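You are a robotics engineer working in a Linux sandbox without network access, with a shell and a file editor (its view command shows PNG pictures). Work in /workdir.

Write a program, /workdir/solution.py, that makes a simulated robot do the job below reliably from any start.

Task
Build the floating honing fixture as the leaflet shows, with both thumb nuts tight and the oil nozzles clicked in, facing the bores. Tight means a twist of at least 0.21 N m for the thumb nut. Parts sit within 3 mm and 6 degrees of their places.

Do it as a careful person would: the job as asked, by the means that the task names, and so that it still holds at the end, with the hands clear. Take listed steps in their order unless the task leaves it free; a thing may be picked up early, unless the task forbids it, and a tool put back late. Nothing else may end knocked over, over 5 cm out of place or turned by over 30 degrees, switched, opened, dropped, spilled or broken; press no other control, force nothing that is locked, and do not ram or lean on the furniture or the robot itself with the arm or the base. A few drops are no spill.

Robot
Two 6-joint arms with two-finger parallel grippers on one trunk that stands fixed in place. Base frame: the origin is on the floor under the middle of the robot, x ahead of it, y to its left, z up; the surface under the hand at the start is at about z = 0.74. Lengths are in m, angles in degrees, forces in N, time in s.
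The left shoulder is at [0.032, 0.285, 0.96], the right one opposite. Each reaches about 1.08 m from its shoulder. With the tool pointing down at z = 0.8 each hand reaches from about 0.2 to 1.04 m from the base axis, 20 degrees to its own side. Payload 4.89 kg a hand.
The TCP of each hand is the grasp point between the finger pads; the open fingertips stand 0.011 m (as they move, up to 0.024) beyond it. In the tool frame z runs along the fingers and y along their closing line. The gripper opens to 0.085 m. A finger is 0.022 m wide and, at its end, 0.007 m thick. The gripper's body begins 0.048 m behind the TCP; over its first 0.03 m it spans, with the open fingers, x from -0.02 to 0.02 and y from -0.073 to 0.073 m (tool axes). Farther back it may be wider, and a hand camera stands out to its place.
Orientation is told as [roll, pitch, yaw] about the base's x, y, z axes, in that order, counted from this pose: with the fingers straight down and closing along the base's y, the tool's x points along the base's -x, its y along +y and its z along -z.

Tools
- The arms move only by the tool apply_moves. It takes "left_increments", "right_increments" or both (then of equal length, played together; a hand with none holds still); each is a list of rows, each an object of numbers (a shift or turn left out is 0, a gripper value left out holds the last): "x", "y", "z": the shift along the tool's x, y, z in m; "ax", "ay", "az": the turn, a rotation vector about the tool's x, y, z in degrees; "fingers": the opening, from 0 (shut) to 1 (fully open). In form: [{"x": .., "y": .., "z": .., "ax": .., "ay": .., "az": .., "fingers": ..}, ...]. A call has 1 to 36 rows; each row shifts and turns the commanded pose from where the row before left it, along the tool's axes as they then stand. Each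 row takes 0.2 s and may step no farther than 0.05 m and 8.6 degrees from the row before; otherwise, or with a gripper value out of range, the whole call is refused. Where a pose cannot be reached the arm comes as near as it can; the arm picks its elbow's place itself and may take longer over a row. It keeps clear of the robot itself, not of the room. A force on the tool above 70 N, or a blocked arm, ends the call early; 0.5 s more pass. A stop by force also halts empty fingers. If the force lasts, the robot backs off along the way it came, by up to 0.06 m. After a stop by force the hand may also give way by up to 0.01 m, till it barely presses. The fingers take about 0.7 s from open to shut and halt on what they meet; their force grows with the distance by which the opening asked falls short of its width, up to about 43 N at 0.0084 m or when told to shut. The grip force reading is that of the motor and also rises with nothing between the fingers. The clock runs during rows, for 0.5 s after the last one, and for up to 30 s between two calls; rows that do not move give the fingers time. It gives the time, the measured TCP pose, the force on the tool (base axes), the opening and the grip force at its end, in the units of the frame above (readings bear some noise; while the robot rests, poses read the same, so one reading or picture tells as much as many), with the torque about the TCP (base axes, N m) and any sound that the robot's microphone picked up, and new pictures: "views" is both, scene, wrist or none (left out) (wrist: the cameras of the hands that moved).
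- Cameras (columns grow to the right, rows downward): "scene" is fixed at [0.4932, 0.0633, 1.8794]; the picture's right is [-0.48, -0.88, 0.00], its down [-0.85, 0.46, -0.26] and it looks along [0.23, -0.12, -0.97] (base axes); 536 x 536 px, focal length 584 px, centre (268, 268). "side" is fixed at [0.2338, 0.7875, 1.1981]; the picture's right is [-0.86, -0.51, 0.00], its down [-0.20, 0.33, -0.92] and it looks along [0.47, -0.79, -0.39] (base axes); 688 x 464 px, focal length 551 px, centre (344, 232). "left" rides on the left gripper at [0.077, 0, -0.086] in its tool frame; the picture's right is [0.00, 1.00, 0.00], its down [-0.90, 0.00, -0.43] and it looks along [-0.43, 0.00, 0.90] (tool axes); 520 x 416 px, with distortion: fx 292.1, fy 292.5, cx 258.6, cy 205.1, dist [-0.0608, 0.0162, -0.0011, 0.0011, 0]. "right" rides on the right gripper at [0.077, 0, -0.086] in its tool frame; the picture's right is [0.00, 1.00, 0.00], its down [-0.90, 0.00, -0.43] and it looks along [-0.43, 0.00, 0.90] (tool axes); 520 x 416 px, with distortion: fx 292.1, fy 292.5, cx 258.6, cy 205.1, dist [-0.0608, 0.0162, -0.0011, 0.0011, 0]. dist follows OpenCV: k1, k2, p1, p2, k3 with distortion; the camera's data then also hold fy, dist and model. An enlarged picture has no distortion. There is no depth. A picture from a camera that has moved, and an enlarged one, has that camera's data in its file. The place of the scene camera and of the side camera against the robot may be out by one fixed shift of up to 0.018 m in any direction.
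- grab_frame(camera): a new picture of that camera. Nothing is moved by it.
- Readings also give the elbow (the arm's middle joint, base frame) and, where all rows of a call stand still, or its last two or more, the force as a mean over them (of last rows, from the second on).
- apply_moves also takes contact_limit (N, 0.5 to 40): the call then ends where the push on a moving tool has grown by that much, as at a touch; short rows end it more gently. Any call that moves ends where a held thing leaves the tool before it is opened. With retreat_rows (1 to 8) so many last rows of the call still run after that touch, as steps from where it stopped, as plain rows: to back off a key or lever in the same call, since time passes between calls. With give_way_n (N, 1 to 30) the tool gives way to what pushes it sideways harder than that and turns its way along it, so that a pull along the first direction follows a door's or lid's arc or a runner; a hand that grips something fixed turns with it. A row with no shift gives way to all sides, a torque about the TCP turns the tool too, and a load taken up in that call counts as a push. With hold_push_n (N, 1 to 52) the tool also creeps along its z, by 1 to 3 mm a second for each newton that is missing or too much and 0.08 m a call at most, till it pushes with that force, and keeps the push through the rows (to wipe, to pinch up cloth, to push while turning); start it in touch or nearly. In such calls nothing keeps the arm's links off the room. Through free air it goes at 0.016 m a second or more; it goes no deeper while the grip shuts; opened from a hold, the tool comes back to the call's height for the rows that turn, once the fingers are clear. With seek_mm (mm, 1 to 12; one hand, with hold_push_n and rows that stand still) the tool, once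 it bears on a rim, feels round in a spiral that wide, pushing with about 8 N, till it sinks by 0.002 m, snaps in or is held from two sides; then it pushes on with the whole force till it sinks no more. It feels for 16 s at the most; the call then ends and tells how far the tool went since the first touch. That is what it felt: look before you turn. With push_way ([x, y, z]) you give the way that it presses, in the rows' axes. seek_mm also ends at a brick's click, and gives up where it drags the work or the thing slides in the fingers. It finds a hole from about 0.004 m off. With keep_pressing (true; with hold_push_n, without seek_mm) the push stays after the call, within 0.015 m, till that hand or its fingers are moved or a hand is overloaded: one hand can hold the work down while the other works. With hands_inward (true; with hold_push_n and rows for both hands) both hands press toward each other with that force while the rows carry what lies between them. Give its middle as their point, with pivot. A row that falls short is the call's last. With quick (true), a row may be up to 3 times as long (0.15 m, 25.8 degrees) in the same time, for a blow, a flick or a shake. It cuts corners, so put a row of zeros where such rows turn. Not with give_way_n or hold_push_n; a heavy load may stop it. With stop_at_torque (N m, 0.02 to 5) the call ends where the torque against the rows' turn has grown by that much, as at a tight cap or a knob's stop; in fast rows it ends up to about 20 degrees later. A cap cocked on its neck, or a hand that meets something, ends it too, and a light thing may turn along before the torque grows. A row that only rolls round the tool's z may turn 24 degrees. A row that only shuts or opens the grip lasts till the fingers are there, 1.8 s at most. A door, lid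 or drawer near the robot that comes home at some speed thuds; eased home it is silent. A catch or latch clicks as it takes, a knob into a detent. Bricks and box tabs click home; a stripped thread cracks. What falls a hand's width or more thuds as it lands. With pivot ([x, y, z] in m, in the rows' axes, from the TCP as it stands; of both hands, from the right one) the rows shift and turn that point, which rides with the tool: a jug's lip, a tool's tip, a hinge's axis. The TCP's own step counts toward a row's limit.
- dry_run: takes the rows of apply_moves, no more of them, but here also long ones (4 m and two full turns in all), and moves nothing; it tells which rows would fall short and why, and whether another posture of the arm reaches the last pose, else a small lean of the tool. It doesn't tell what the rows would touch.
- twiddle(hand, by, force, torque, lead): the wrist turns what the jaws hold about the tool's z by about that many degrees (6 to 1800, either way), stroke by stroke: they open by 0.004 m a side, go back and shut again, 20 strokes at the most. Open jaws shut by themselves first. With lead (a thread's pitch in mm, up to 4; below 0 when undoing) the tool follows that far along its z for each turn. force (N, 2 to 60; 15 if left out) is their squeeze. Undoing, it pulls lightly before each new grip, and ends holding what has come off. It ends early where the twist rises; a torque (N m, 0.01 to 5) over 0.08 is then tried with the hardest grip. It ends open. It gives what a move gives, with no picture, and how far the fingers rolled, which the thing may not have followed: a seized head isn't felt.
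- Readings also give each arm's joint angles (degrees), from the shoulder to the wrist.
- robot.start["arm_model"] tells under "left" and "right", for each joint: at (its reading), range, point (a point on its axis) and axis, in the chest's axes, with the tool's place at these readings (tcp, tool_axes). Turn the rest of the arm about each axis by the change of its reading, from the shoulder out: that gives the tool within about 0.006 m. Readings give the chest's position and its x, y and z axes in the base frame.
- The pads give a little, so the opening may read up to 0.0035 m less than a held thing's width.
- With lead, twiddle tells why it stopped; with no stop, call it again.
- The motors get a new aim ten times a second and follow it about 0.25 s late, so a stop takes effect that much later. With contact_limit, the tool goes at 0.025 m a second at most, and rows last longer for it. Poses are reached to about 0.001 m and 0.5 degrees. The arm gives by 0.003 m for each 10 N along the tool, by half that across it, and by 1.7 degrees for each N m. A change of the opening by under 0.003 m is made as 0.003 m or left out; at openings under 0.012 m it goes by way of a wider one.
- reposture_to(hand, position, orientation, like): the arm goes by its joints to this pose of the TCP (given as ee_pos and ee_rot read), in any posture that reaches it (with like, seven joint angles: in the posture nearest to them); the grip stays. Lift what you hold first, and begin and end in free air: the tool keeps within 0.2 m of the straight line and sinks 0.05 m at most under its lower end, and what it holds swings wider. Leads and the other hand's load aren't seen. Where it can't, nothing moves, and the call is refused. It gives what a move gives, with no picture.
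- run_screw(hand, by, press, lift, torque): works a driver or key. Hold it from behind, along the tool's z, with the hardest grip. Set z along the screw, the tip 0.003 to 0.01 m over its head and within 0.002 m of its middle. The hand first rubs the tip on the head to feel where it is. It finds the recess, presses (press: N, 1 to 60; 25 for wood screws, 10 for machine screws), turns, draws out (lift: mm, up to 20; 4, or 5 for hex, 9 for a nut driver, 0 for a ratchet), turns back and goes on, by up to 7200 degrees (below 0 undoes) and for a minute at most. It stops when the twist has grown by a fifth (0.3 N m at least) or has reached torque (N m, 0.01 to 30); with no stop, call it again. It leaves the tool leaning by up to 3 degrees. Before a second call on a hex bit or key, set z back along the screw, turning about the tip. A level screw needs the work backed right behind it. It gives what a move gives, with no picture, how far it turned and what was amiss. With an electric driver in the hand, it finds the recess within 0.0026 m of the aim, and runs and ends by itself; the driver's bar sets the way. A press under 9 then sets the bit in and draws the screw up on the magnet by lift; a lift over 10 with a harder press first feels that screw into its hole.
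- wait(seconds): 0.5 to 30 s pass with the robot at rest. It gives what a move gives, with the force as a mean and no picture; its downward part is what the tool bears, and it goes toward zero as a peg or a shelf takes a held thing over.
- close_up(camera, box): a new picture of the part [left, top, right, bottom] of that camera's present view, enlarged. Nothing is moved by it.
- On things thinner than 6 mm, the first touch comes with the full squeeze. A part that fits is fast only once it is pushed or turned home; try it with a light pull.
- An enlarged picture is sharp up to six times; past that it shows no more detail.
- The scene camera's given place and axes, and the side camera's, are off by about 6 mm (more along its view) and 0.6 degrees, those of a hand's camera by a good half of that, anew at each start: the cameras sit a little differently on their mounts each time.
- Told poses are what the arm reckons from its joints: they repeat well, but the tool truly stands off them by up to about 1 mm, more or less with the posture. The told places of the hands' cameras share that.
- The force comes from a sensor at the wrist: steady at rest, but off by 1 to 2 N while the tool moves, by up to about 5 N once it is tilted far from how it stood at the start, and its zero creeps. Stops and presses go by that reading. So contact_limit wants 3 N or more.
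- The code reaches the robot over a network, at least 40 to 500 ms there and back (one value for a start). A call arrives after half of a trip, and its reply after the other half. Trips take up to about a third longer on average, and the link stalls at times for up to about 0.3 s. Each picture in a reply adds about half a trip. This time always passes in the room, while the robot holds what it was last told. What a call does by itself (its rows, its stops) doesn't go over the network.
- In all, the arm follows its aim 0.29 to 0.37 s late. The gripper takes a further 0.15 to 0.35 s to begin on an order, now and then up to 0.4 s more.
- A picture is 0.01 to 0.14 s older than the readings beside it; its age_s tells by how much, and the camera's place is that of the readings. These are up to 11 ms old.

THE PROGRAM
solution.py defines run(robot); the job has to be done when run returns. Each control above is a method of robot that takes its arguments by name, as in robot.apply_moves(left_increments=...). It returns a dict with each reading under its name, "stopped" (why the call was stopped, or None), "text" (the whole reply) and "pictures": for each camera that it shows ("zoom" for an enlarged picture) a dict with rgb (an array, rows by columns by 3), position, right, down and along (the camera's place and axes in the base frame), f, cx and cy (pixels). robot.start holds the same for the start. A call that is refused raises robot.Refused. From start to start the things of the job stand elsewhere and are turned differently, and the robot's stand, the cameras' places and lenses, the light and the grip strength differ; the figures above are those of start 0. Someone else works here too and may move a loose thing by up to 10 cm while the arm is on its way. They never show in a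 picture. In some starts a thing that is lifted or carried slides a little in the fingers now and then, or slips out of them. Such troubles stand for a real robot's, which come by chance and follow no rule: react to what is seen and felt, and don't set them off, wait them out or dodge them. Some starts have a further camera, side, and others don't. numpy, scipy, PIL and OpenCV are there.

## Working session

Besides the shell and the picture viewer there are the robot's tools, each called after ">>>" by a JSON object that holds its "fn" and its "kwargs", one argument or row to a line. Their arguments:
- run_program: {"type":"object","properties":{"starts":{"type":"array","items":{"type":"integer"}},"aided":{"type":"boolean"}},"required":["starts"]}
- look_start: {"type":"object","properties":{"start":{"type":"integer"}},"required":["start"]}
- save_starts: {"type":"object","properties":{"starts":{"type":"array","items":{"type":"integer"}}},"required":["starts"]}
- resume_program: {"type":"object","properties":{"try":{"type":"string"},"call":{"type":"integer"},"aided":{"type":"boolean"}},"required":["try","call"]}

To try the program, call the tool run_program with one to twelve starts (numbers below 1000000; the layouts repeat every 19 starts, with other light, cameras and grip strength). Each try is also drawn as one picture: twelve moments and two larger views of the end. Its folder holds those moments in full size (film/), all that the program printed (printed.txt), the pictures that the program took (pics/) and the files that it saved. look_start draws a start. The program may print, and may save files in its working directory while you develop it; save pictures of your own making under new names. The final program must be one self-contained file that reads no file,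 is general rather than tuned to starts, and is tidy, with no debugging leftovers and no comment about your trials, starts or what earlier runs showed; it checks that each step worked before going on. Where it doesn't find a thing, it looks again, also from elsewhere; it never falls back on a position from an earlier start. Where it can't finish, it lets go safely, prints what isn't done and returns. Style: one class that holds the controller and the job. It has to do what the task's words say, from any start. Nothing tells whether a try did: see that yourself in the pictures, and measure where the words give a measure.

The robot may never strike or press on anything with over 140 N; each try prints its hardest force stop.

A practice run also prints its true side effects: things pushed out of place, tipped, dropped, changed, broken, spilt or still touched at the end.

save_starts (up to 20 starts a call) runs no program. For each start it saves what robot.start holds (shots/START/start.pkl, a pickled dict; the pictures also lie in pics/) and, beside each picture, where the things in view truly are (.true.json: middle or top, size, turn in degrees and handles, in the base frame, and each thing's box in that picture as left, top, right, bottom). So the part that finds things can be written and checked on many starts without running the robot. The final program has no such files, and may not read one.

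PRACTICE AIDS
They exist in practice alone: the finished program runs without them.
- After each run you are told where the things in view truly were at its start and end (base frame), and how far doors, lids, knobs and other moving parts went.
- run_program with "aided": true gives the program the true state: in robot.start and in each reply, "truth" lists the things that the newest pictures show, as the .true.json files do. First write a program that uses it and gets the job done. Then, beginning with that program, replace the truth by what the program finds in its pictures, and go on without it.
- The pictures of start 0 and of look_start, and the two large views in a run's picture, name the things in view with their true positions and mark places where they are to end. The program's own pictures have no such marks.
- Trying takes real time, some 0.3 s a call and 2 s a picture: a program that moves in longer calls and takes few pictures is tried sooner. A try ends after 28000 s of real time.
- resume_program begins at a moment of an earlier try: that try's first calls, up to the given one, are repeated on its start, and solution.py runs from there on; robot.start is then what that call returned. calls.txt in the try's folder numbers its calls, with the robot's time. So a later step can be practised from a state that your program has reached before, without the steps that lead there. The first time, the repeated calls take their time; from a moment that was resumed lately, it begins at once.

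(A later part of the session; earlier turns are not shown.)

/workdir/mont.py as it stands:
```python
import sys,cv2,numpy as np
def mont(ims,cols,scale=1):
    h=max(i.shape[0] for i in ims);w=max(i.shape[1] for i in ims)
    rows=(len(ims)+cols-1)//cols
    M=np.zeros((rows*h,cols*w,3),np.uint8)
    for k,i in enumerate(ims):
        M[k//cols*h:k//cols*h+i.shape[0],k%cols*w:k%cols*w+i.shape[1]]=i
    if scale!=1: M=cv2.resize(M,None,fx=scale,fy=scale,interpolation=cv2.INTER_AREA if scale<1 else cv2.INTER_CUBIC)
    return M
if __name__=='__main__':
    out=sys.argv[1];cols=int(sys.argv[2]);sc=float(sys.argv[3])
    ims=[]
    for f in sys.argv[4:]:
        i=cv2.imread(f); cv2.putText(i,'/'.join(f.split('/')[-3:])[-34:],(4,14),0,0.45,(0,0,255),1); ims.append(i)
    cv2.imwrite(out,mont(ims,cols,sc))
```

```bash
cd /workdir && cat src/3_vision.py
```

```text
# ---------------------------------------------------------------------------------------------
# Pictures
# ---------------------------------------------------------------------------------------------


def told_pose(picture):
    pose = frame(1000 * np.asarray(picture["position"]))
    axes = np.column_stack([picture["right"], picture["down"], picture["along"]])
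    pose[:3, :3] = Rotation.from_matrix(axes).as_matrix()
    return pose


def mosaic(tiles):
    """One picture from equally enlarged parts of a camera's view."""
    centre = np.max([(tile["cx"], tile["cy"]) for tile in tiles], axis=0)
    corners = np.rint([centre - (tile["cx"], tile["cy"]) for tile in tiles]).astype(int)
    height, width = tiles[0]["rgb"].shape[:2]
    rgb = np.zeros((corners[:, 1].max() + height, corners[:, 0].max() + width, 3), np.uint8)
    for tile, (left, top) in zip(tiles, corners):
        rgb[top:top + height, left:left + width] = tile["rgb"]
    return dict(tiles[0], rgb=rgb, cx=centre[0], cy=centre[1])


def chroma_of(rgb):
    """Log ratios red to green and green to blue: they change little with shade and exposure."""
    logs = np.log(cv2.GaussianBlur(rgb.astype(np.float32), (0, 0), 0.8) + 4)
    return np.dstack([logs[..., 0] - logs[..., 1], logs[..., 1] - logs[..., 2]])


def wood_chroma(rgb):
    """The commonest warm chroma in a picture that shows much of the bench."""
    values = chroma_of(rgb)[rgb.max(2) < 250]
    values = values[values[:, 1] > np.percentile(values[:, 1], 90) - 0.1]
    return np.median(values, axis=0)


def colours_of(rgb, wood):
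    """Colour flags for each pixel; glare may be either metal."""
    red, yellow = np.moveaxis(chroma_of(rgb) - wood, 2, 0)
    tests = [(red < -0.33) & (yellow < -0.36),
             (red > 0.3) & (red > 0.85 * yellow),
             (yellow > 0.14) | (yellow - red > 0.19),
             red + yellow < -0.24,
             (abs(red) < 0.12) & (abs(yellow) < 0.16)]
    glare = (rgb[..., 1] > 238) & (yellow - red > 0.03) | (rgb[..., 1] > 249)
    return (np.select(tests, [BLUE, ORANGE, BRASS, GREY, WOOD], OTHER) | BRASS * glare).astype(np.uint8)


def has_colour(view, points, colours):
    return pixel_values(view.colours, project(view, points), OTHER) & colours > 0


def view_of(picture, pose, wood, blockers=()):
    """A distortion-free picture, made ready for measuring. blockers are solids that hide things."""
    logs = np.log(cv2.GaussianBlur(picture["rgb"].astype(np.float32), (0, 0), 0.6) + 12)
    mix = np.array([[0.33, 1.6, 0], [0.34, -1.6, 1.2], [0.33, 0, -1.2]], np.float32)
    return Record(pose=pose, f=picture["f"], centre=np.array([picture["cx"], picture["cy"]]) - 0.5,
                  tone=logs @ mix, colours=colours_of(picture["rgb"], wood), blockers=list(blockers), grains={})


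def project(view, points):
    local = carry(inverse(view.pose), points)
    return view.centre + view.f * local[..., :2] / np.maximum(local[..., 2:], 1.0)


def in_picture(view, pixels, margin=1):
    height, width = view.colours.shape
    return ((pixels >= margin) & (pixels < (width - 1 - margin, height - 1 - margin))).all(-1)


def pixel_values(image, pixels, fill):
    column, row = np.moveaxis(np.rint(pixels).astype(int), -1, 0)
    inside = (column >= 0) & (row >= 0) & (column < image.shape[1]) & (row < image.shape[0])
    values = image[row * inside, column * inside]
    values[~inside] = fill
    return values


def pixel_size(view, point):
    return max(carry(inverse(view.pose), point)[2], 1.0) / view.f


def unhidden(points, eye, solids):
    """Which of the points are seen from the eye, past the solids."""
    ways, lengths = unit(eye - points), np.minimum(norm(eye - points) - 25, 400)
    gone, seen = np.full(len(points), 1.0), np.ones(len(points), bool)
    for _ in range(24):
        open_rays = np.flatnonzero(seen & (gone < lengths))
        if not len(open_rays):
            break
        gaps = distance(solids, points[open_rays] + gone[open_rays, None] * ways[open_rays])
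        seen[open_rays] = gaps > -0.6
        gone[open_rays] += np.maximum(gaps, 0) + 1.2
    return seen


def facing_edges(shape, pose, eye):
    """Points and tangents, in the base frame, of the edges and outlines that face the eye."""
    eye = carry(inverse(pose), eye)
    sight = unit(eye - shape.edges[:, :3])
    facing = np.maximum((sight * shape.edges[:, 6:9]).sum(1), (sight * shape.edges[:, 9:]).sum(1)) > 0.05
    edges = [shape.edges[facing]]
    for start, end, first, last in shape.rods:
        axis = unit(np.subtract(end, start))
        across = eye - start - np.dot(eye - start, axis) * axis
        if norm(across) > 1.3 * max(first, last):
            cosine = max(first, last) / norm(across)
            for side in (-1, 1):
                out = cosine * unit(across) + side * np.sqrt(1 - cosine ** 2) * np.cross(axis, unit(across))
                edges.append(line(start + first * out, end + last * out, out, out, 1.5))
    edges = np.vstack(edges)
    return carry(pose, edges[:, :3]), edges[:, 3:6] @ pose[:3, :3].T


def facing_skin(shape, pose, eye):
    """Skin points that show their own colour, and not the mirrored table, with these colours."""
    points, normals = carry(pose, shape.skin[:, :3]), shape.skin[:, 3:6] @ pose[:3, :3].T
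    sight = unit(eye - points)
    cosine = (sight * normals).sum(1)
    shown = (cosine > 0.3) & (2 * cosine * normals[:, 2] - sight[:, 2] > -0.2)
    return points[shown], shape.skin[shown, 6].astype(np.uint8)


def picture_normals(view, points, tangents):
    ways = unit(project(view, points + 0.1 * tangents) - project(view, points))
    return np.column_stack([-ways[:, 1], ways[:, 0]])


def grain_of(view, pixels):
    """Edge directions, as doubled angles, of the picture shrunk by about that many pixels."""
    level = max(0, round(2 * np.log2(pixels)))
    if level not in view.grains:
        scale = 2 ** (-level / 2)
        small = cv2.resize(view.tone, None, fx=scale, fy=scale, interpolation=cv2.INTER_AREA)
        du, dv = (cv2.Sobel(small, cv2.CV_32F, *order, scale=1 / 8) for order in ((1, 0), (0, 1)))
        uu, uv, vv = (du * du).sum(2), (du * dv).sum(2), (dv * dv).sum(2)
        doubled = np.dstack([uu - vv, 2 * uv]) / (uu + vv + 0.08 ** 2)[..., None]
        view.grains[level] = cv2.GaussianBlur(doubled, (0, 0), 0.6), scale
    return view.grains[level]


def scan(shape, pose, shifts, view, blur):
    """How well the shape matches the picture at each shift of the pose, to within about blur."""
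    eye = view.pose[:3, 3]
    centred = shifted(pose, shifts.mean(0))
    shifts = (shifts - shifts.mean(0))[:, None]
    points, tangents = (part[::1 + len(part) // 200] for part in facing_edges(shape, centred, eye))
    skin, colours = (part[::1 + len(part) // 100] for part in facing_skin(shape, centred, eye))
    if not len(points) or not len(skin):
        return np.zeros(len(shifts))
    nu, nv = picture_normals(view, points, tangents).T
    grain, scale = grain_of(view, blur / pixel_size(view, centred[:3, 3]))
    seen = pixel_values(grain, (project(view, points + shifts) + 0.5) * scale - 0.5, 0)
    lined_up = (seen[..., 0] * (nu * nu - nv * nv) + seen[..., 1] * 2 * nu * nv).mean(1)
    coloured = has_colour(view, skin + shifts, colours).mean(1)
    return np.maximum(lined_up, 0) * (0.15 + 0.85 * coloured)


def visible_edges(shape, pose, view):
    points, tangents = facing_edges(shape, pose, view.pose[:3, 3])
    keep = in_picture(view, project(view, points), 3)
    keep[keep] = unhidden(points[keep], view.pose[:3, 3], placed(shape.solids, pose) + view.blockers)
    return carry(inverse(pose), points[keep]), tangents[keep] @ pose[:3, :3]


def edge_offsets(view, points, tangents, width):
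    """For each model point: its picture normal, the pixels along it to the edges within about
    width pixels, and how much to trust that."""
    normals = picture_normals(view, points, tangents)
    step = max(0.5, width / 3)
    ticks = spread(2.5 * width + 3 * step, step)
    taps = (project(view, points)[:, None] + ticks[:, None] * normals[:, None]).astype(np.float32)
    sideways = (normals[:, None, ::-1] * (1, -1)).astype(np.float32)
    tone = sum(cv2.remap(view.tone, taps + k * sideways, None, cv2.INTER_LINEAR, borderMode=cv2.BORDER_REPLICATE)
               for k in (-1.5, 0, 1.5)) / 3
    slope = norm(tone[:, 2:] - tone[:, :-2]) / min(2 * step, 2.5)
    before, peak, after = slope[:, :-2], slope[:, 1:-1], slope[:, 2:]
    is_peak = (peak > before) & (peak >= after)
    places = ticks[2:-2] + step * is_peak * (after - before) / np.maximum(4 * peak - 2 * before - 2 * after, 1e-6)
    weights = is_peak * peak ** 2 / (peak ** 2 + 0.06 ** 2) * np.exp(-0.5 * (places / width) ** 2)
    total = weights.sum(1)
    return normals, (weights * places).sum(1) / (total + 1e-9), total / (total + 0.25)


def fit(shape, pose, views, slack, blur=1.5, axes=None, mount_slack=None):
    """Moves the pose till the shape's edges lie on those in the views.

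    slack tells how far it may be off, along and about the axes (its own if left out). With
    mount_slack, one common error of the views' cameras is fitted as well, and taken out of them.
    """
    axes = (pose if axes is None else axes)[:3, :3]
    stiffness = 1 / np.concatenate([slack, mount_slack or [1e-4] * 6]) ** 2
    start, pivot, cameras = pose, carry(pose, shape.middle), [view.pose for view in views]
    finest = [max(0.9 * pixel_size(view, pivot), 0.15) for view in views]
    change = np.zeros(12)
    for stage, width in enumerate(np.geomspace(blur, min(*finest, blur), 6)):
        if stage % 3 == 0:
            models = [visible_edges(shape, pose, view) for view in views]
        for _ in range(3):
            matrix, pull = np.diag(stiffness), -stiffness * change
            for view, (points, tangents), fine in zip(views, models, finest):
                if len(points):
                    points, tangents = carry(pose, points), tangents @ pose[:3, :3].T
                    pixels = max(width, fine) / pixel_size(view, pivot)
                    normals, offsets, trust = edge_offsets(view, points, tangents, pixels)
                    local = carry(inverse(view.pose), points)
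                    depth = local[:, 2:]
                    sight = np.hstack([normals, -(normals * local[:, :2]).sum(1)[:, None] / depth]) * view.f / depth
                    push = sight @ view.pose[:3, :3].T @ axes
                    arm = (points - carry(pose, shape.middle)) @ axes
                    rates = np.hstack([push, np.radians(np.cross(arm, push)),
                                       -sight, -np.radians(np.cross(local, sight))])
                    weighted = rates.T * trust / (2 * pixels) ** 2
                    matrix += weighted @ rates
                    pull += 1.4 * weighted @ offsets
            change += np.linalg.solve(matrix, pull)
            pose = shifted(turned_about(start, axes @ change[3:6], pivot), axes @ change[:3])
            if mount_slack:
                for view, camera in zip(views, cameras):
                    view.pose = camera @ frame(change[6:9], change[9:])
    return Record(pose=pose, mount=frame(change[6:9], change[9:]), **judge(shape, pose, views))


def judge(shape, pose, views):
    """The shares of the visible edges and skin that the views bear out, and of the edges in sight."""
    trusts, matches, facing = [[0.0]], [[False]], 1
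    for view in views:
        eye = view.pose[:3, 3]
        points, tangents = visible_edges(shape, pose, view)
        facing += len(facing_edges(shape, pose, eye)[0])
        if len(points):
            width = max(0.7, 0.2 / pixel_size(view, pose[:3, 3]))
            trusts.append(edge_offsets(view, carry(pose, points), tangents @ pose[:3, :3].T, width)[2])
        skin, colours = facing_skin(shape, pose, eye)
        keep = in_picture(view, project(view, skin)) & unhidden(skin, eye, placed(shape.solids, pose) + view.blockers)
        matches.append(has_colour(view, skin[keep], colours[keep]))
    trusts = np.concatenate(trusts)
    support, colour = np.mean(trusts) / 0.8, np.mean(np.concatenate(matches))
    return dict(support=support, colour=colour, sight=len(trusts) / facing, merit=support * (0.3 + 0.7 * colour))


def search(shape, poses, shifts, view, blur, slack, tries=2, axes=None):
    """Scans the poses at all shifts and fits the most promising ones; gives the fits, best first."""
    if not len(shifts):
        return []
    scores = np.zeros((len(poses), len(shifts)))
    cell = max(60, 0.2 * norm(view.pose[:3, 3] - shifts.mean(0) - poses[0][:3, 3]))
    cells = np.unique((shifts - shifts.min(0)) // cell, axis=0, return_inverse=True)[1]
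    for index in range(cells.max() + 1):
        scores[:, cells == index] = [scan(shape, pose, shifts[cells == index], view, blur) for pose in poses]
    fits, least = [], 0.35 * scores.max()
    while len(fits) < tries and scores.max() > least:
        which, where = np.unravel_index(scores.argmax(), scores.shape)
        fits.append(fit(shape, shifted(poses[which], shifts[where]), [view], slack, blur, axes))
        alike = [norm(turn_of(inverse(poses[which]) @ pose)) < 20 for pose in poses]
        scores[np.ix_(alike, norm(shifts - shifts[where]) < 4 * blur)] = 0
    return sorted(fits, key=lambda result: -result.merit)


def spots_of(view, colour, area, radius, least):
    """The points of the area around which the colour has at least that share."""
    size = 1 + 2 * int(radius / pixel_size(view, area.mean(0)))
    shares = cv2.blur((view.colours & colour > 0).astype(np.float32), (size, size))
    return area[pixel_values(shares, project(view, area), 0) > least]


def blank(view, cloud, shape):
    """Wipes a shape's colours from the view where its cloud lies, so that they are not found twice."""
    pixels = project(view, cloud)
    column, row = np.rint(pixels[in_picture(view, pixels)]).astype(int).T
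    mask = np.zeros_like(view.colours)
    mask[row, column] = np.bitwise_or.reduce(shape.skin[:, 6].astype(np.uint8))
    size = 1 + 2 * int(1.5 / pixel_size(view, cloud.mean(0)))
    view.colours &= ~cv2.dilate(mask, np.ones((size, size)))


def turn_to_marks(shape, pose, view):
    """Turns a round part about its axis till its tabs or marks match; also gives how clearly."""
    marks = Record(edges=shape.marks, rods=(), solids=shape.solids)
    width = max(0.8, 0.3 / pixel_size(view, pose[:3, 3]))
    angles, scores = np.arange(0, 180, 1.5), []
    for angle in angles:
        points, tangents = facing_edges(marks, pose @ spin(Z, angle), view.pose[:3, 3])
        trust = edge_offsets(view, points, tangents, width)[2]
        radial = abs((unit(points - pose[:3, 3] - shape.height * pose[:3, 2]) * tangents).sum(1)) > 0.7
        scores.append(np.mean(trust[radial]) * np.mean(trust))
    best = np.argmax(scores)
    rival = max(np.array(scores)[abs(wrapped(angles - angles[best], 180)) > 25])
    return pose @ spin(Z, angles[best]), scores[best] / (rival + 0.02)



def laid(shape, pose, anchor):
    """The pose moved so that the anchor is over the origin and the shape rests on z = 0."""
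    return shifted(pose, -carry(pose, anchor) * (1, 1, 0) - carry(pose, shape.cloud)[:, 2].min() * Z)


def resting_poses(kind, tumbled=False):
    """The ways in which a part lies on a flat top, or may lie there after a fall."""
    shape = SHAPES[kind]
    if kind == "nozzle":
        sides = [spin(X, 90) @ spin(Z, -10), spin(X, -90) @ spin(Z, 10)]
        return [laid(shape, spin(Z, yaw) @ side, 83 * Z) for side in sides for yaw in range(0, 360, 6)]
    if kind == "bridge":
        return [spin(Z, yaw) for yaw in range(0, 180, 4)]
    poses = [np.eye(4)]
    if tumbled:
        poses += [spin(X, 180)] * (kind in ONE_WAY_UP)
        poses += [spin(Z, yaw) @ spin(X, 90) for yaw in range(0, 360 if kind in ONE_WAY_UP else 180, 12)]
    return [laid(shape, pose, shape.middle) for pose in poses]


def find_parts(kind, view, area, tumbled=False):
    """Fits of all that looks like a part of this kind on the area, a set of points 2 mm apart."""
    shape = SHAPES[kind]
    if kind == "bridge":
        spots = spots_of(view, BLUE, area + 12 * Z, 45, 0.3) - 12 * Z
        spots = spots[((spots[:, :2] - area[0, :2]) % 4 == 0).all(1)]
        return search(shape, resting_poses(kind), spots, view, 5.0, [8, 8, 12, 12, 15, 5], 3)
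    if kind == "nozzle":
        spots = spots_of(view, ORANGE, area + 8 * Z, 5, 0.7) - 8 * Z
        return search(shape, resting_poses(kind), spots, view, 3.0, [5, 5, 5, 6, 6, 12], 6)
    lift = shape.height / 2 * Z
    spots = spots_of(view, shape.colour, area + lift, shape.radius, 0.15) - lift
    return search(shape, resting_poses(kind, tumbled), spots, view, 2.0, [3, 3, 2, 4, 4, 4], 6)


def find_plate(view, table):
    area = grid(range(480, 1100, 5), range(-450, 451, 5), (table + PLATE_HEIGHT,))
    return search(SHAPES["plate"], [spin(Z, yaw) for yaw in spread(60, 4)], spots_of(view, GREY, area, 50, 0.6),
                  view, 5.0, [8, 8, 15, 0.5, 0.5, 4], 3)
```

```bash
cd /workdir && cat src/4_planning.py
```

```text
# ---------------------------------------------------------------------------------------------
# What the arms and hands can do
# ---------------------------------------------------------------------------------------------

HANDS = ("left", "right")
FULL_OPENING = 85.3
DOWN = spin(Y, 180)
UPPER_ARM, FOREARM, WRIST_OFFSET, WRIST_LINK, HAND_LENGTH = 425.0, 392.0, 134.0, 100.0, 242.0
LONGEST_STRETCH, WIDEST_ROLL = 807.0, 167.0
BELLY = np.vstack([-46 * Z, 24 * spokes(6) - 40 * Z, 42 * spokes(10) - 22 * Z])
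MAP_CORNER, MAP_SIZE = np.array([200, -900]), (1800, 1200)


def tip_reach(width):
    """How far the fingertips stand beyond the TCP; they swing on links."""
    return np.sqrt(57.5 ** 2 - (width / 2 - 5.7) ** 2) - 33


def hand_solids(width, opening):
    """The fingers, as they sweep from an opening to a width, and the rest of the hand."""
    tip, inner, outer = tip_reach(width), width / 2, opening / 2
    sides = [np.eye(4), spin(Z, 180)]
    fingers = [box((-11, inner, tip - 8), (11, outer + 7.5, tip), side) for side in sides]
    fingers += [box((-11, inner, tip - 46), (11, outer + 14.5, tip_reach(opening) - 7), side) for side in sides]
    body = [box((-20, inner, -60), (20, outer + 35, tip - 42), side) for side in sides]
    body += [box((-20, -75, -105), (20, 75, -48)), tube(0, 42, -HAND_LENGTH - 50, -100),
             box((-52, -20, -124), (-28, 20, -85)), box((30, -22, -125), (106, 22, -86))]
    return fingers, body


@lru_cache(maxsize=None)
def hand_clouds(width, opening):
    fingers, body = hand_solids(width, opening)
    return shell(fingers, 4.0), shell(body, 14.0)


def posture(shoulder, tool):
    """How the arm stands for a tool pose: its swivel, its stretch, the last joint's roll, its joints."""
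    wrist = tool[:3, 3] - HAND_LENGTH * tool[:3, 2]
    offset = np.sign(shoulder[1]) * WRIST_OFFSET
    radius = max(norm((wrist - shoulder)[:2]), WRIST_OFFSET)
    swivel = heading(wrist - shoulder) + np.degrees(np.arcsin(offset / radius))
    normal = spin(Z, swivel)[:3, 1]
    link = unit(np.cross(tool[:3, 2], normal))
    knuckle = wrist - WRIST_LINK * link
    reach = knuckle + offset * normal - shoulder
    stretch = norm(reach)
    ahead = (UPPER_ARM ** 2 - FOREARM ** 2 + stretch ** 2) / (2 * stretch)
    aloft = np.sqrt(max(UPPER_ARM ** 2 - ahead ** 2, 0))
    elbow = shoulder + (ahead * reach + aloft * np.cross(reach, normal)) / stretch
    roll = np.degrees(np.arctan2(link @ tool[:3, 1], -link @ tool[:3, 0]))
    return Record(swivel=swivel, stretch=stretch, roll=roll, joints=np.array([elbow, shoulder + reach, knuckle, wrist]))


def arm_cloud(arm):
    """The undersides of the forearm and the wrist."""
    elbow, cuff, knuckle, wrist = arm.joints
    spans = [(elbow, cuff, 16), (cuff, knuckle, 6), (knuckle + 0.5 * (knuckle - wrist), wrist, 7)]
    return (np.vstack([np.linspace(*span) for span in spans])[:, None] + BELLY).reshape(-1, 3)


def strain(shoulder, tool):
    """A cost for the posture of the arm; infinite where the arm cannot or should not stand so."""
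    arm = posture(shoulder, tool)
    if not 300 < arm.stretch < LONGEST_STRETCH or abs(arm.roll) > WIDEST_ROLL or arm.joints[1:, 0].min() < 270:
        return np.inf
    return (max(arm.stretch - 720, 0) / 60) ** 2 + (arm.roll / 130) ** 4


def within_reach(shoulder, tool):
    """The tool pose, drawn in toward the shoulder as far as the arm needs."""
    for _ in range(30):
        arm = posture(shoulder, tool)
        excess = arm.stretch - LONGEST_STRETCH - 4
        if excess < 0:
            break
        tool = shifted(tool, -(excess + 0.5) * spin(Z, arm.swivel)[:3, 0])
    return tool


def arc(shoulder, start, goal):
    """Poses from start to goal that turn the way which keeps the last joint within its range."""
    leans = [swing(-Z, pose[:3, 2]) for pose in (start, goal)]
    yaws = [heading((frame(turn=-lean) @ pose)[:3, 1]) - 90 for lean, pose in zip(leans, (start, goal))]
    first, last = posture(shoulder, start), posture(shoulder, goal)
    turn = last.swivel - first.swivel - last.roll + first.roll
    turn += wrapped(yaws[1] - yaws[0] - turn)
    count = 2 + int(max(norm(goal[:3, 3] - start[:3, 3]) / 30, (abs(turn) + norm(leans[1] - leans[0])) / 7.5))
    return [frame(at, lean) @ spin(Z, yaw) @ DOWN for at, lean, yaw in zip(
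        np.linspace(start[:3, 3], goal[:3, 3], count), np.linspace(*leans, count),
        np.linspace(yaws[0], yaws[0] + turn, count))]


def map_cells(points):
    return points[..., :2] - MAP_CORNER


def relief(things, table):
    """Height maps, a millimetre a cell, of the things on the table, widened by three margins."""
    heights = np.full(MAP_SIZE, table, np.float32)
    for thing in things:
        cloud = cloud_of(thing)
        column, row = np.clip(np.rint(map_cells(cloud)).astype(int), 0, np.subtract(MAP_SIZE[::-1], 1)).T
        np.maximum.at(heights, (row, column), cloud[:, 2].astype(np.float32))
    tight = cv2.dilate(heights, np.ones((3, 3)))
    easy = cv2.dilate(tight, cv2.getStructuringElement(cv2.MORPH_ELLIPSE, (5, 5)))
    return Record(tight=tight, easy=easy, wide=cv2.dilate(easy, cv2.getStructuringElement(cv2.MORPH_ELLIPSE, (13, 13))))


def heights_over(heights, points):
    return points[:, 2] - pixel_values(heights, map_cells(points), 0)


def clear_way(shoulder, way, load, heights):
    """The way, raised in gentle slopes where the load (a cloud in the tool frame) or the arm needs it."""
    for _ in range(2):
        way = [within_reach(shoulder, pose) for pose in way]
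        clouds = [np.vstack([carry(pose, load), arm_cloud(posture(shoulder, pose))]) for pose in way]
        needs = [pose[2, 3] + 22 - heights_over(heights, cloud).min() for pose, cloud in zip(way, clouds)]
        apart = abs(np.arange(len(way)) - np.arange(len(way))[:, None])
        levels = np.max(needs - 16 * np.maximum(apart - 2, 0), axis=1)
        way = [shifted(pose, max(0, level - pose[2, 3]) * Z) for pose, level in zip(way, levels)]
    return [within_reach(shoulder, pose) for pose in way]


def hands_clear(between, width, other_width):
    """Whether a second hand, at a pose in the first one's frame, can come and go along its axis."""
    solids = sum(hand_solids(width, width + 20), [])
    cloud = np.vstack(hand_clouds(other_width, other_width + 20))
    return all(distance(solids, carry(between, cloud - back * Z)).min() > 5 for back in (0, 40))


def access(shoulder, tool, width, ground):
    """The cost of bringing the fingers round a width at a tool pose from above, and their opening."""
    cost = strain(shoulder, tool)
    if cost < np.inf and posture(shoulder, shifted(tool, 40 * Z)).stretch < LONGEST_STRETCH + 4:
        for gap, heights, penalty in ((7, ground.easy, 0), (4.5, ground.easy, 0.7), (2.5, ground.tight, 4)):
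            fingers, body = (carry(tool, cloud) for cloud in hand_clouds(width, width + 2 * gap))
            if heights_over(heights, fingers).min() > 0.3 and heights_over(ground.wide, body).min() > 4:
                room = heights_over(ground.wide, arm_cloud(posture(shoulder, tool))).min()
                return (cost + penalty + (room < 25) if room > 8 else np.inf), width + 2 * gap
    return np.inf, FULL_OPENING


# ---------------------------------------------------------------------------------------------
# Grips: tool poses in a part's frame. Grips with the same key differ only by the part's symmetry.
# ---------------------------------------------------------------------------------------------

TILTS = (0, 10, 20, 30, 40, 50, -10, -20)
SYMMETRY = {"float ring": 180, "nest": 180, "bridge": 180, "nozzle": 360}
GRIP_HEIGHTS = {"guide sleeve": (3, 13.3), "float ring": (2,), "nest": (3,), "bushing": (3, 9.8),
                "spacer": (22,), "thumb nut": (7,)}


def grip_at(key, seat, azimuth, tilt, low, width, cost=0.0):
    """The hand leans by tilt about its closing line; the tips' lowest corner is at height low on
    the seat's z axis, or as far beside it as centres the pads."""
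    tool, side = spin(Y, 180 + tilt), 1 if tilt >= 0 else -1
    corner = carry(tool, (-11 * side, 0, tip_reach(width))) - side * 11 * max(0, 1 - abs(tilt) / 45) * X
    pose = seat @ spin(Z, azimuth) @ shifted(tool, low * Z - corner)
    return Record(key=key, pose=pose, width=width, cost=cost + abs(tilt) / 15 + (tilt / 30) ** 2 + (tilt < 0))


@lru_cache(maxsize=None)
def standing_grips(kind):
    """Grips from above on a part that is the right way up."""
    if kind == "bridge":
        return [grip_at((tilt, y), spin(Z, end) @ frame(y * Y), 90, tilt, 2, 48, abs(y) / 12)
                for end, y, tilt in product((0, 180), (0, 12, -12, 24, -24, 36, -36), TILTS)]
    if kind == "nozzle":
        return [grip_at((tilt, azimuth), np.eye(4), azimuth, tilt, 69, 16)
                for azimuth, tilt in product((0, 180), (0, 10, 20, -10, -20))]
    shape = SHAPES[kind]
    return [grip_at((tilt, low, azimuth % SYMMETRY.get(kind, 15)), np.eye(4), azimuth, tilt, low, 2 * shape.radius,
                    max(0, 12 - shape.height + low) / 6)
            for azimuth, tilt, low in product(range(0, 360, 15), TILTS, GRIP_HEIGHTS[kind])]


def lying_frame(pose, at, way):
    """The frame at a point of a part with x along a way of the part, y level and z upward."""
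    seat, side = frame(at), unit(np.cross(pose[2, :3], way))
    seat[:3, :3] = np.column_stack([way, side, np.cross(way, side)])
    return seat


def lying_nozzle_grips(pose):
    """Grips on the stem; where there is no room for them, one on the spout."""
    grips = []
    for end, tilt in product((0, 180), TILTS):
        for at in (22, 30, 38, 46, 54, 62):
            stem = lying_frame(pose, at * Z, Z) @ frame(-7 * Z)
            grips.append(grip_at(("stem", tilt, at, end), stem, end, tilt, 1.3, 14, abs(at - 38) / 15))
        if tilt <= 30 and abs(pose[2, 0]) < 0.4:
            spout = lying_frame(pose, (20, 0, 81), unit(X - pose[2, 0] * pose[2, :3])) @ frame(-4 * Z)
            if np.dot((spout @ spin(Z, end))[:3, 0], X) * tilt >= 0 or tilt == 10:
                grips.append(grip_at(("spout", tilt, end), spout, end, tilt, 1.3, 8, 14))
    return grips


def grips_of(kind, pose):
    if kind == "nozzle" and pose[2, 2] < 0.8:
        return lying_nozzle_grips(pose)
    return standing_grips(kind)


def grip_options(shoulder, grips, pose, ground, turn_cost=lambda tool: 0.0):
    """For each key of the grips, the cheapest one that the arm can make on a part at this pose."""
    options = {}
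    for grip in grips:
        tool = pose @ grip.pose
        cost = grip.cost + turn_cost(tool)
        if tool[2, 2] < -0.55 and (grip.key not in options or cost < options[grip.key].cost):
            effort, opening = access(shoulder, tool, grip.width, ground)
            if cost + effort < (options[grip.key].cost if grip.key in options else np.inf):
                options[grip.key] = Record(cost=cost + effort, tool=tool, opening=opening, grip=grip)
    return options


# ---------------------------------------------------------------------------------------------
# What is on the table. A thing is a Record of kind, pose and whether it is loose.
# ---------------------------------------------------------------------------------------------

PART_COUNTS = {"bridge": 1, "nozzle": 2, "float ring": 2, "guide sleeve": 2, "nest": 2, "bushing": 2,
               "thumb nut": 2, "spacer": 2}


def solids_of(things):
    return [solid for thing in things for solid in placed(SHAPES[thing.kind].solids, thing.pose)]


def cloud_of(thing):
    return carry(thing.pose, SHAPES[thing.kind].cloud)


def centre_of(thing):
    return carry(thing.pose, SHAPES[thing.kind].middle)


def near(things, point, reach):
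    return [thing for thing in things if norm(centre_of(thing) - point) < reach + SHAPES[thing.kind].extent]


def without(things, *dropped):
    return [thing for thing in things if not any(thing is other for other in dropped)]


def lies_on(upper, lower):
    """Whether the lower thing could not be lifted without the upper one."""
    solids, cloud = solids_of([lower]), cloud_of(upper)[::3]
    cloud = cloud[distance(solids, cloud) > 1.5]
    return sum((distance(solids, cloud - drop * Z) < -0.5).sum() for drop in (6, 12, 24, 48, 64, 80)) > 12


def lies_flat(part, table):
    return abs(cloud_of(part) - carry(levelled(part.kind, part.pose, table), SHAPES[part.kind].cloud)).max() < 3.5


def lacking(things, kind):
    return PART_COUNTS[kind] - sum(thing.kind == kind for thing in things)


def work_area(table, step):
    return grid(range(420, 1200, step), range(-700, 701, step), (table,))


def find_surroundings(view, plate):
    """The bridge's rest, the nozzles' holder and the leaflet, as far as the view shows them."""
    table, yaw = plate.pose[2, 3] - PLATE_HEIGHT, heading(plate.pose[:3, 0])
    area = work_area(table, 6)
    boards = search(SHAPES["leaflet"], [spin(Z, yaw + turn) for turn in spread(15, 3)], area[area[:, 0] > 850],
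                    view, 7.0, [10, 10, 1, 0.5, 3, 4])
    things = [Record(kind="leaflet", pose=board.pose @ frame(-4 * X), loose=False)
              for board in boards[:1] if board.merit > 0.4]
    for kind, radius in (("rest", 20), ("holder", 12)):
        area = work_area(table, 4)
        area = area[heights_over(relief([plate] + things, table).wide, area) > -1]
        fits = search(SHAPES[kind], [spin(Z, yaw)], spots_of(view, GREY, area, radius, 0.6), view, 5.0,
                      [8, 8, 1, 0.3, 0.3, 4], 3)
        things += [Record(kind=kind, pose=found.pose, loose=False) for found in fits[:1] if found.merit > 0.35]
    return things


def find_loose_parts(view, known, table):
    """The parts in a view that the known things do not account for."""
    things, hand = list(known), view.blockers
    area = work_area(table, 2)
    area[:, 2] -= heights_over(relief([thing for thing in known if not thing.loose], table).tight, area)
    area = area[in_picture(view, project(view, area))]
    for board in (thing for thing in known if thing.kind == "leaflet"):
        behind, beside = carry(inverse(board.pose), area)[:, :2].T
        area = area[(behind < -10) | (abs(beside) > 220)]
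    for tumbled, kind in product((False, True), PART_COUNTS):
        if not lacking(things, kind) or not len(area) or tumbled and kind in ("bridge", "nozzle"):
            continue
        shape = SHAPES[kind]
        view.blockers = hand + solids_of(thing for thing in things if thing.kind in ("bridge", "leaflet"))
        for found in find_parts(kind, view, area, tumbled):
            lowest = carry(found.pose, shape.cloud)[:, 2].min()
            ray = carry(found.pose, shape.middle) - view.pose[:3, 3]
            part = Record(kind=kind, pose=shifted(found.pose, ray * max(0, table - lowest) / ray[2]), loose=True, moves=0)
            shared = np.mean(distance(solids_of(near(things, centre_of(part), 120)), cloud_of(part)) < 1)
            doubt = 0.17 * (tumbled or lowest > table + 8)
            merit = judge(shape, found.pose, [view])["merit"]
            if lacking(things, kind) and merit > 0.48 + doubt and found.sight > 0.3 and shared < 0.3:
                things.append(part)
                blank(view, cloud_of(part), shape)
    return things[len(known):]


# ---------------------------------------------------------------------------------------------
# The leaflet's steps: the kind, the places on the plate, and how far a part goes in after it meets
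# ---------------------------------------------------------------------------------------------


def pair(x, y, z, yaw=0):
    return [frame((x, side * y, z), yaw * Z) for side in (1, -1)]


STEPS = (
    ("guide sleeve", pair(0, BORE_Y, -12), 12),
    ("float ring", pair(0, BORE_Y, 0), 7),
    ("nest", pair(0, BORE_Y, 12), 4),
    ("bushing", pair(0, BORE_Y, 22), 8),
    ("spacer", pair(0, STUD_Y, 0), STUD_HEIGHT),
    ("bridge", [frame(43 * Z)], STUD_HEIGHT - 43),
    ("thumb nut", pair(0, STUD_Y, 55), STUD_HEIGHT - 55),
    ("nozzle", pair(NOZZLE_X, BORE_Y, -10, 180), 10),
)


def twins(kind, pose):
    """The poses in which a part looks as it does in this one."""
    return [pose @ spin(Z, turn) for turn in range(0, 360, SYMMETRY.get(kind, 15))]


def levelled(kind, pose, height):
    """The part as it would lie on a flat top at that height, with the least turn."""
    shape = SHAPES[kind]
    ups = [resting[2, :3] for resting in resting_poses(kind)] if kind == "nozzle" else [Z]
    up = max((pose[:3, :3] @ up for up in ups), key=lambda way: way[2])
    pose = turned_about(pose, swing(up, Z), carry(pose, shape.middle))
    return shifted(pose, (height - carry(pose, shape.cloud)[:, 2].min()) * Z)
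```

```bash
cd /workdir && ls runs/009_start14 | grep -v pkl | tail -40; ls runs/009_start14/film; python3 mont.py v/m1.png 3 1 runs/009_start14/d0403_see_nozzle.jpg runs/009_start14/d0405_see_nozzle.jpg runs/009_start14/d0412*jpg runs/009_start14/d0416*jpg runs/009_start14/d0427*jpg runs/009_start14/d0440*jpg
```

```text
d0245_see_bushing.jpg
d0248_see_spacer.jpg
d0262_see_spacer.jpg
d0274_see_spacer.jpg
d0282_hold_spacer.jpg
d0283_plate.jpg
d0291_see_spacer.jpg
d0295_see_spacer.jpg
d0303_hold_spacer.jpg
d0304_plate.jpg
d0312_see_spacer.jpg
d0315_see_bridge.jpg
d0324_hold_bridge.jpg
d0325_plate.jpg
d0334_see_bridge.jpg
d0338_see_thumb_nut.jpg
d0347_hold_thumb_nut.jpg
d0348_plate.jpg
d0359_see_thumb_nut.jpg
d0362_see_thumb_nut.jpg
d0378_see_thumb_nut.jpg
d0387_hold_thumb_nut.jpg
d0388_plate.jpg
d0399_see_thumb_nut.jpg
d0403_see_nozzle.jpg
d0405_see_nozzle.jpg
d0412_hold_nozzle.jpg
d0416_hold_nozzle.jpg
d0427_hold_nozzle.jpg
d0428_plate.jpg
d0440_see_nozzle.jpg
d0455_see_nozzle.jpg
d0470_see_nozzle.jpg
d0484_see_nozzle.jpg
film
film.png
log.txt
pics
printed.txt
solution.py
00_0s.png
01_47s.png
02_90s.png
03_128s.png
04_181s.png
05_251s.png
06_319s.png
07_446s.png
08_617s.png
09_867s.png
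10_1079s.png
11_1215s.png
```

View /workdir/v/m1.png

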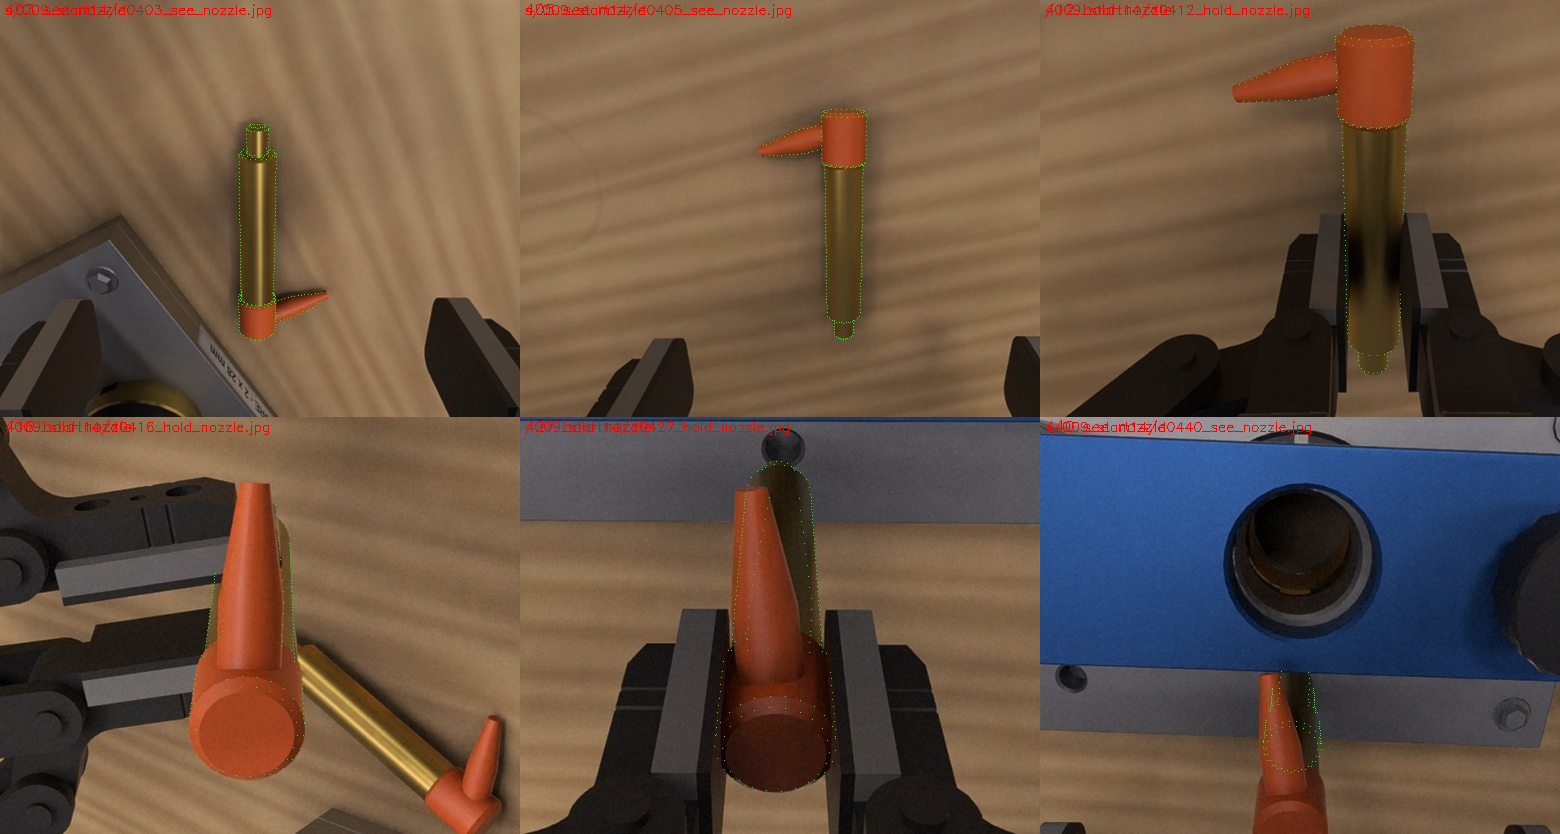

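```bash
cd /workdir && cat dv.py && python3 - <<'E'
import cv2,numpy as np
a=[cv2.resize(cv2.imread(f'runs/009_start14/{n}'),None,fx=1.5,fy=1.5,interpolation=cv2.INTER_NEAREST) for n in ('d0416_hold_nozzle.jpg','d0427_hold_nozzle.jpg')]
cv2.imwrite('v/m1.png',np.hstack(a))
E
tail -30 runs/009_start14/printed.txt; ls shots | head -30; ls start0/pics
```

```text
from main import *
import pickle,time
from mont import mont
np.set_printoptions(precision=2,suppress=True,linewidth=200)
def draw(rgb,view,items,scale=1):
    im=cv2.resize(rgb[:,:,::-1].copy(),None,fx=scale,fy=scale,interpolation=cv2.INTER_CUBIC)
    for shape,pose in items:
        P,T=visible_edges(shape,pose,view)
        if len(P):
            for u in (project(view,carry(pose,P))+.5)*scale-.5:
                cv2.circle(im,(int(round(u[0])),int(round(u[1]))),0 if scale<2 else 1,(0,255,0),-1)
    return im
def show(r): return f"{r.pose[:3,3]} tilt {angle_between(r.pose[:3,2],Z):.1f} yaw {heading(r.pose[:3,0]):.1f} sup {r.support:.2f} col {r.colour:.2f} sight {r.sight:.2f}"
0
1
10
11
12
13
14
15
16
17
18
2
3
4
5
6
7
8
9
000_left.json
000_left.png
000_right.json
000_right.png
000_scene.json
000_scene.png
000_side.json
000_side.png
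```

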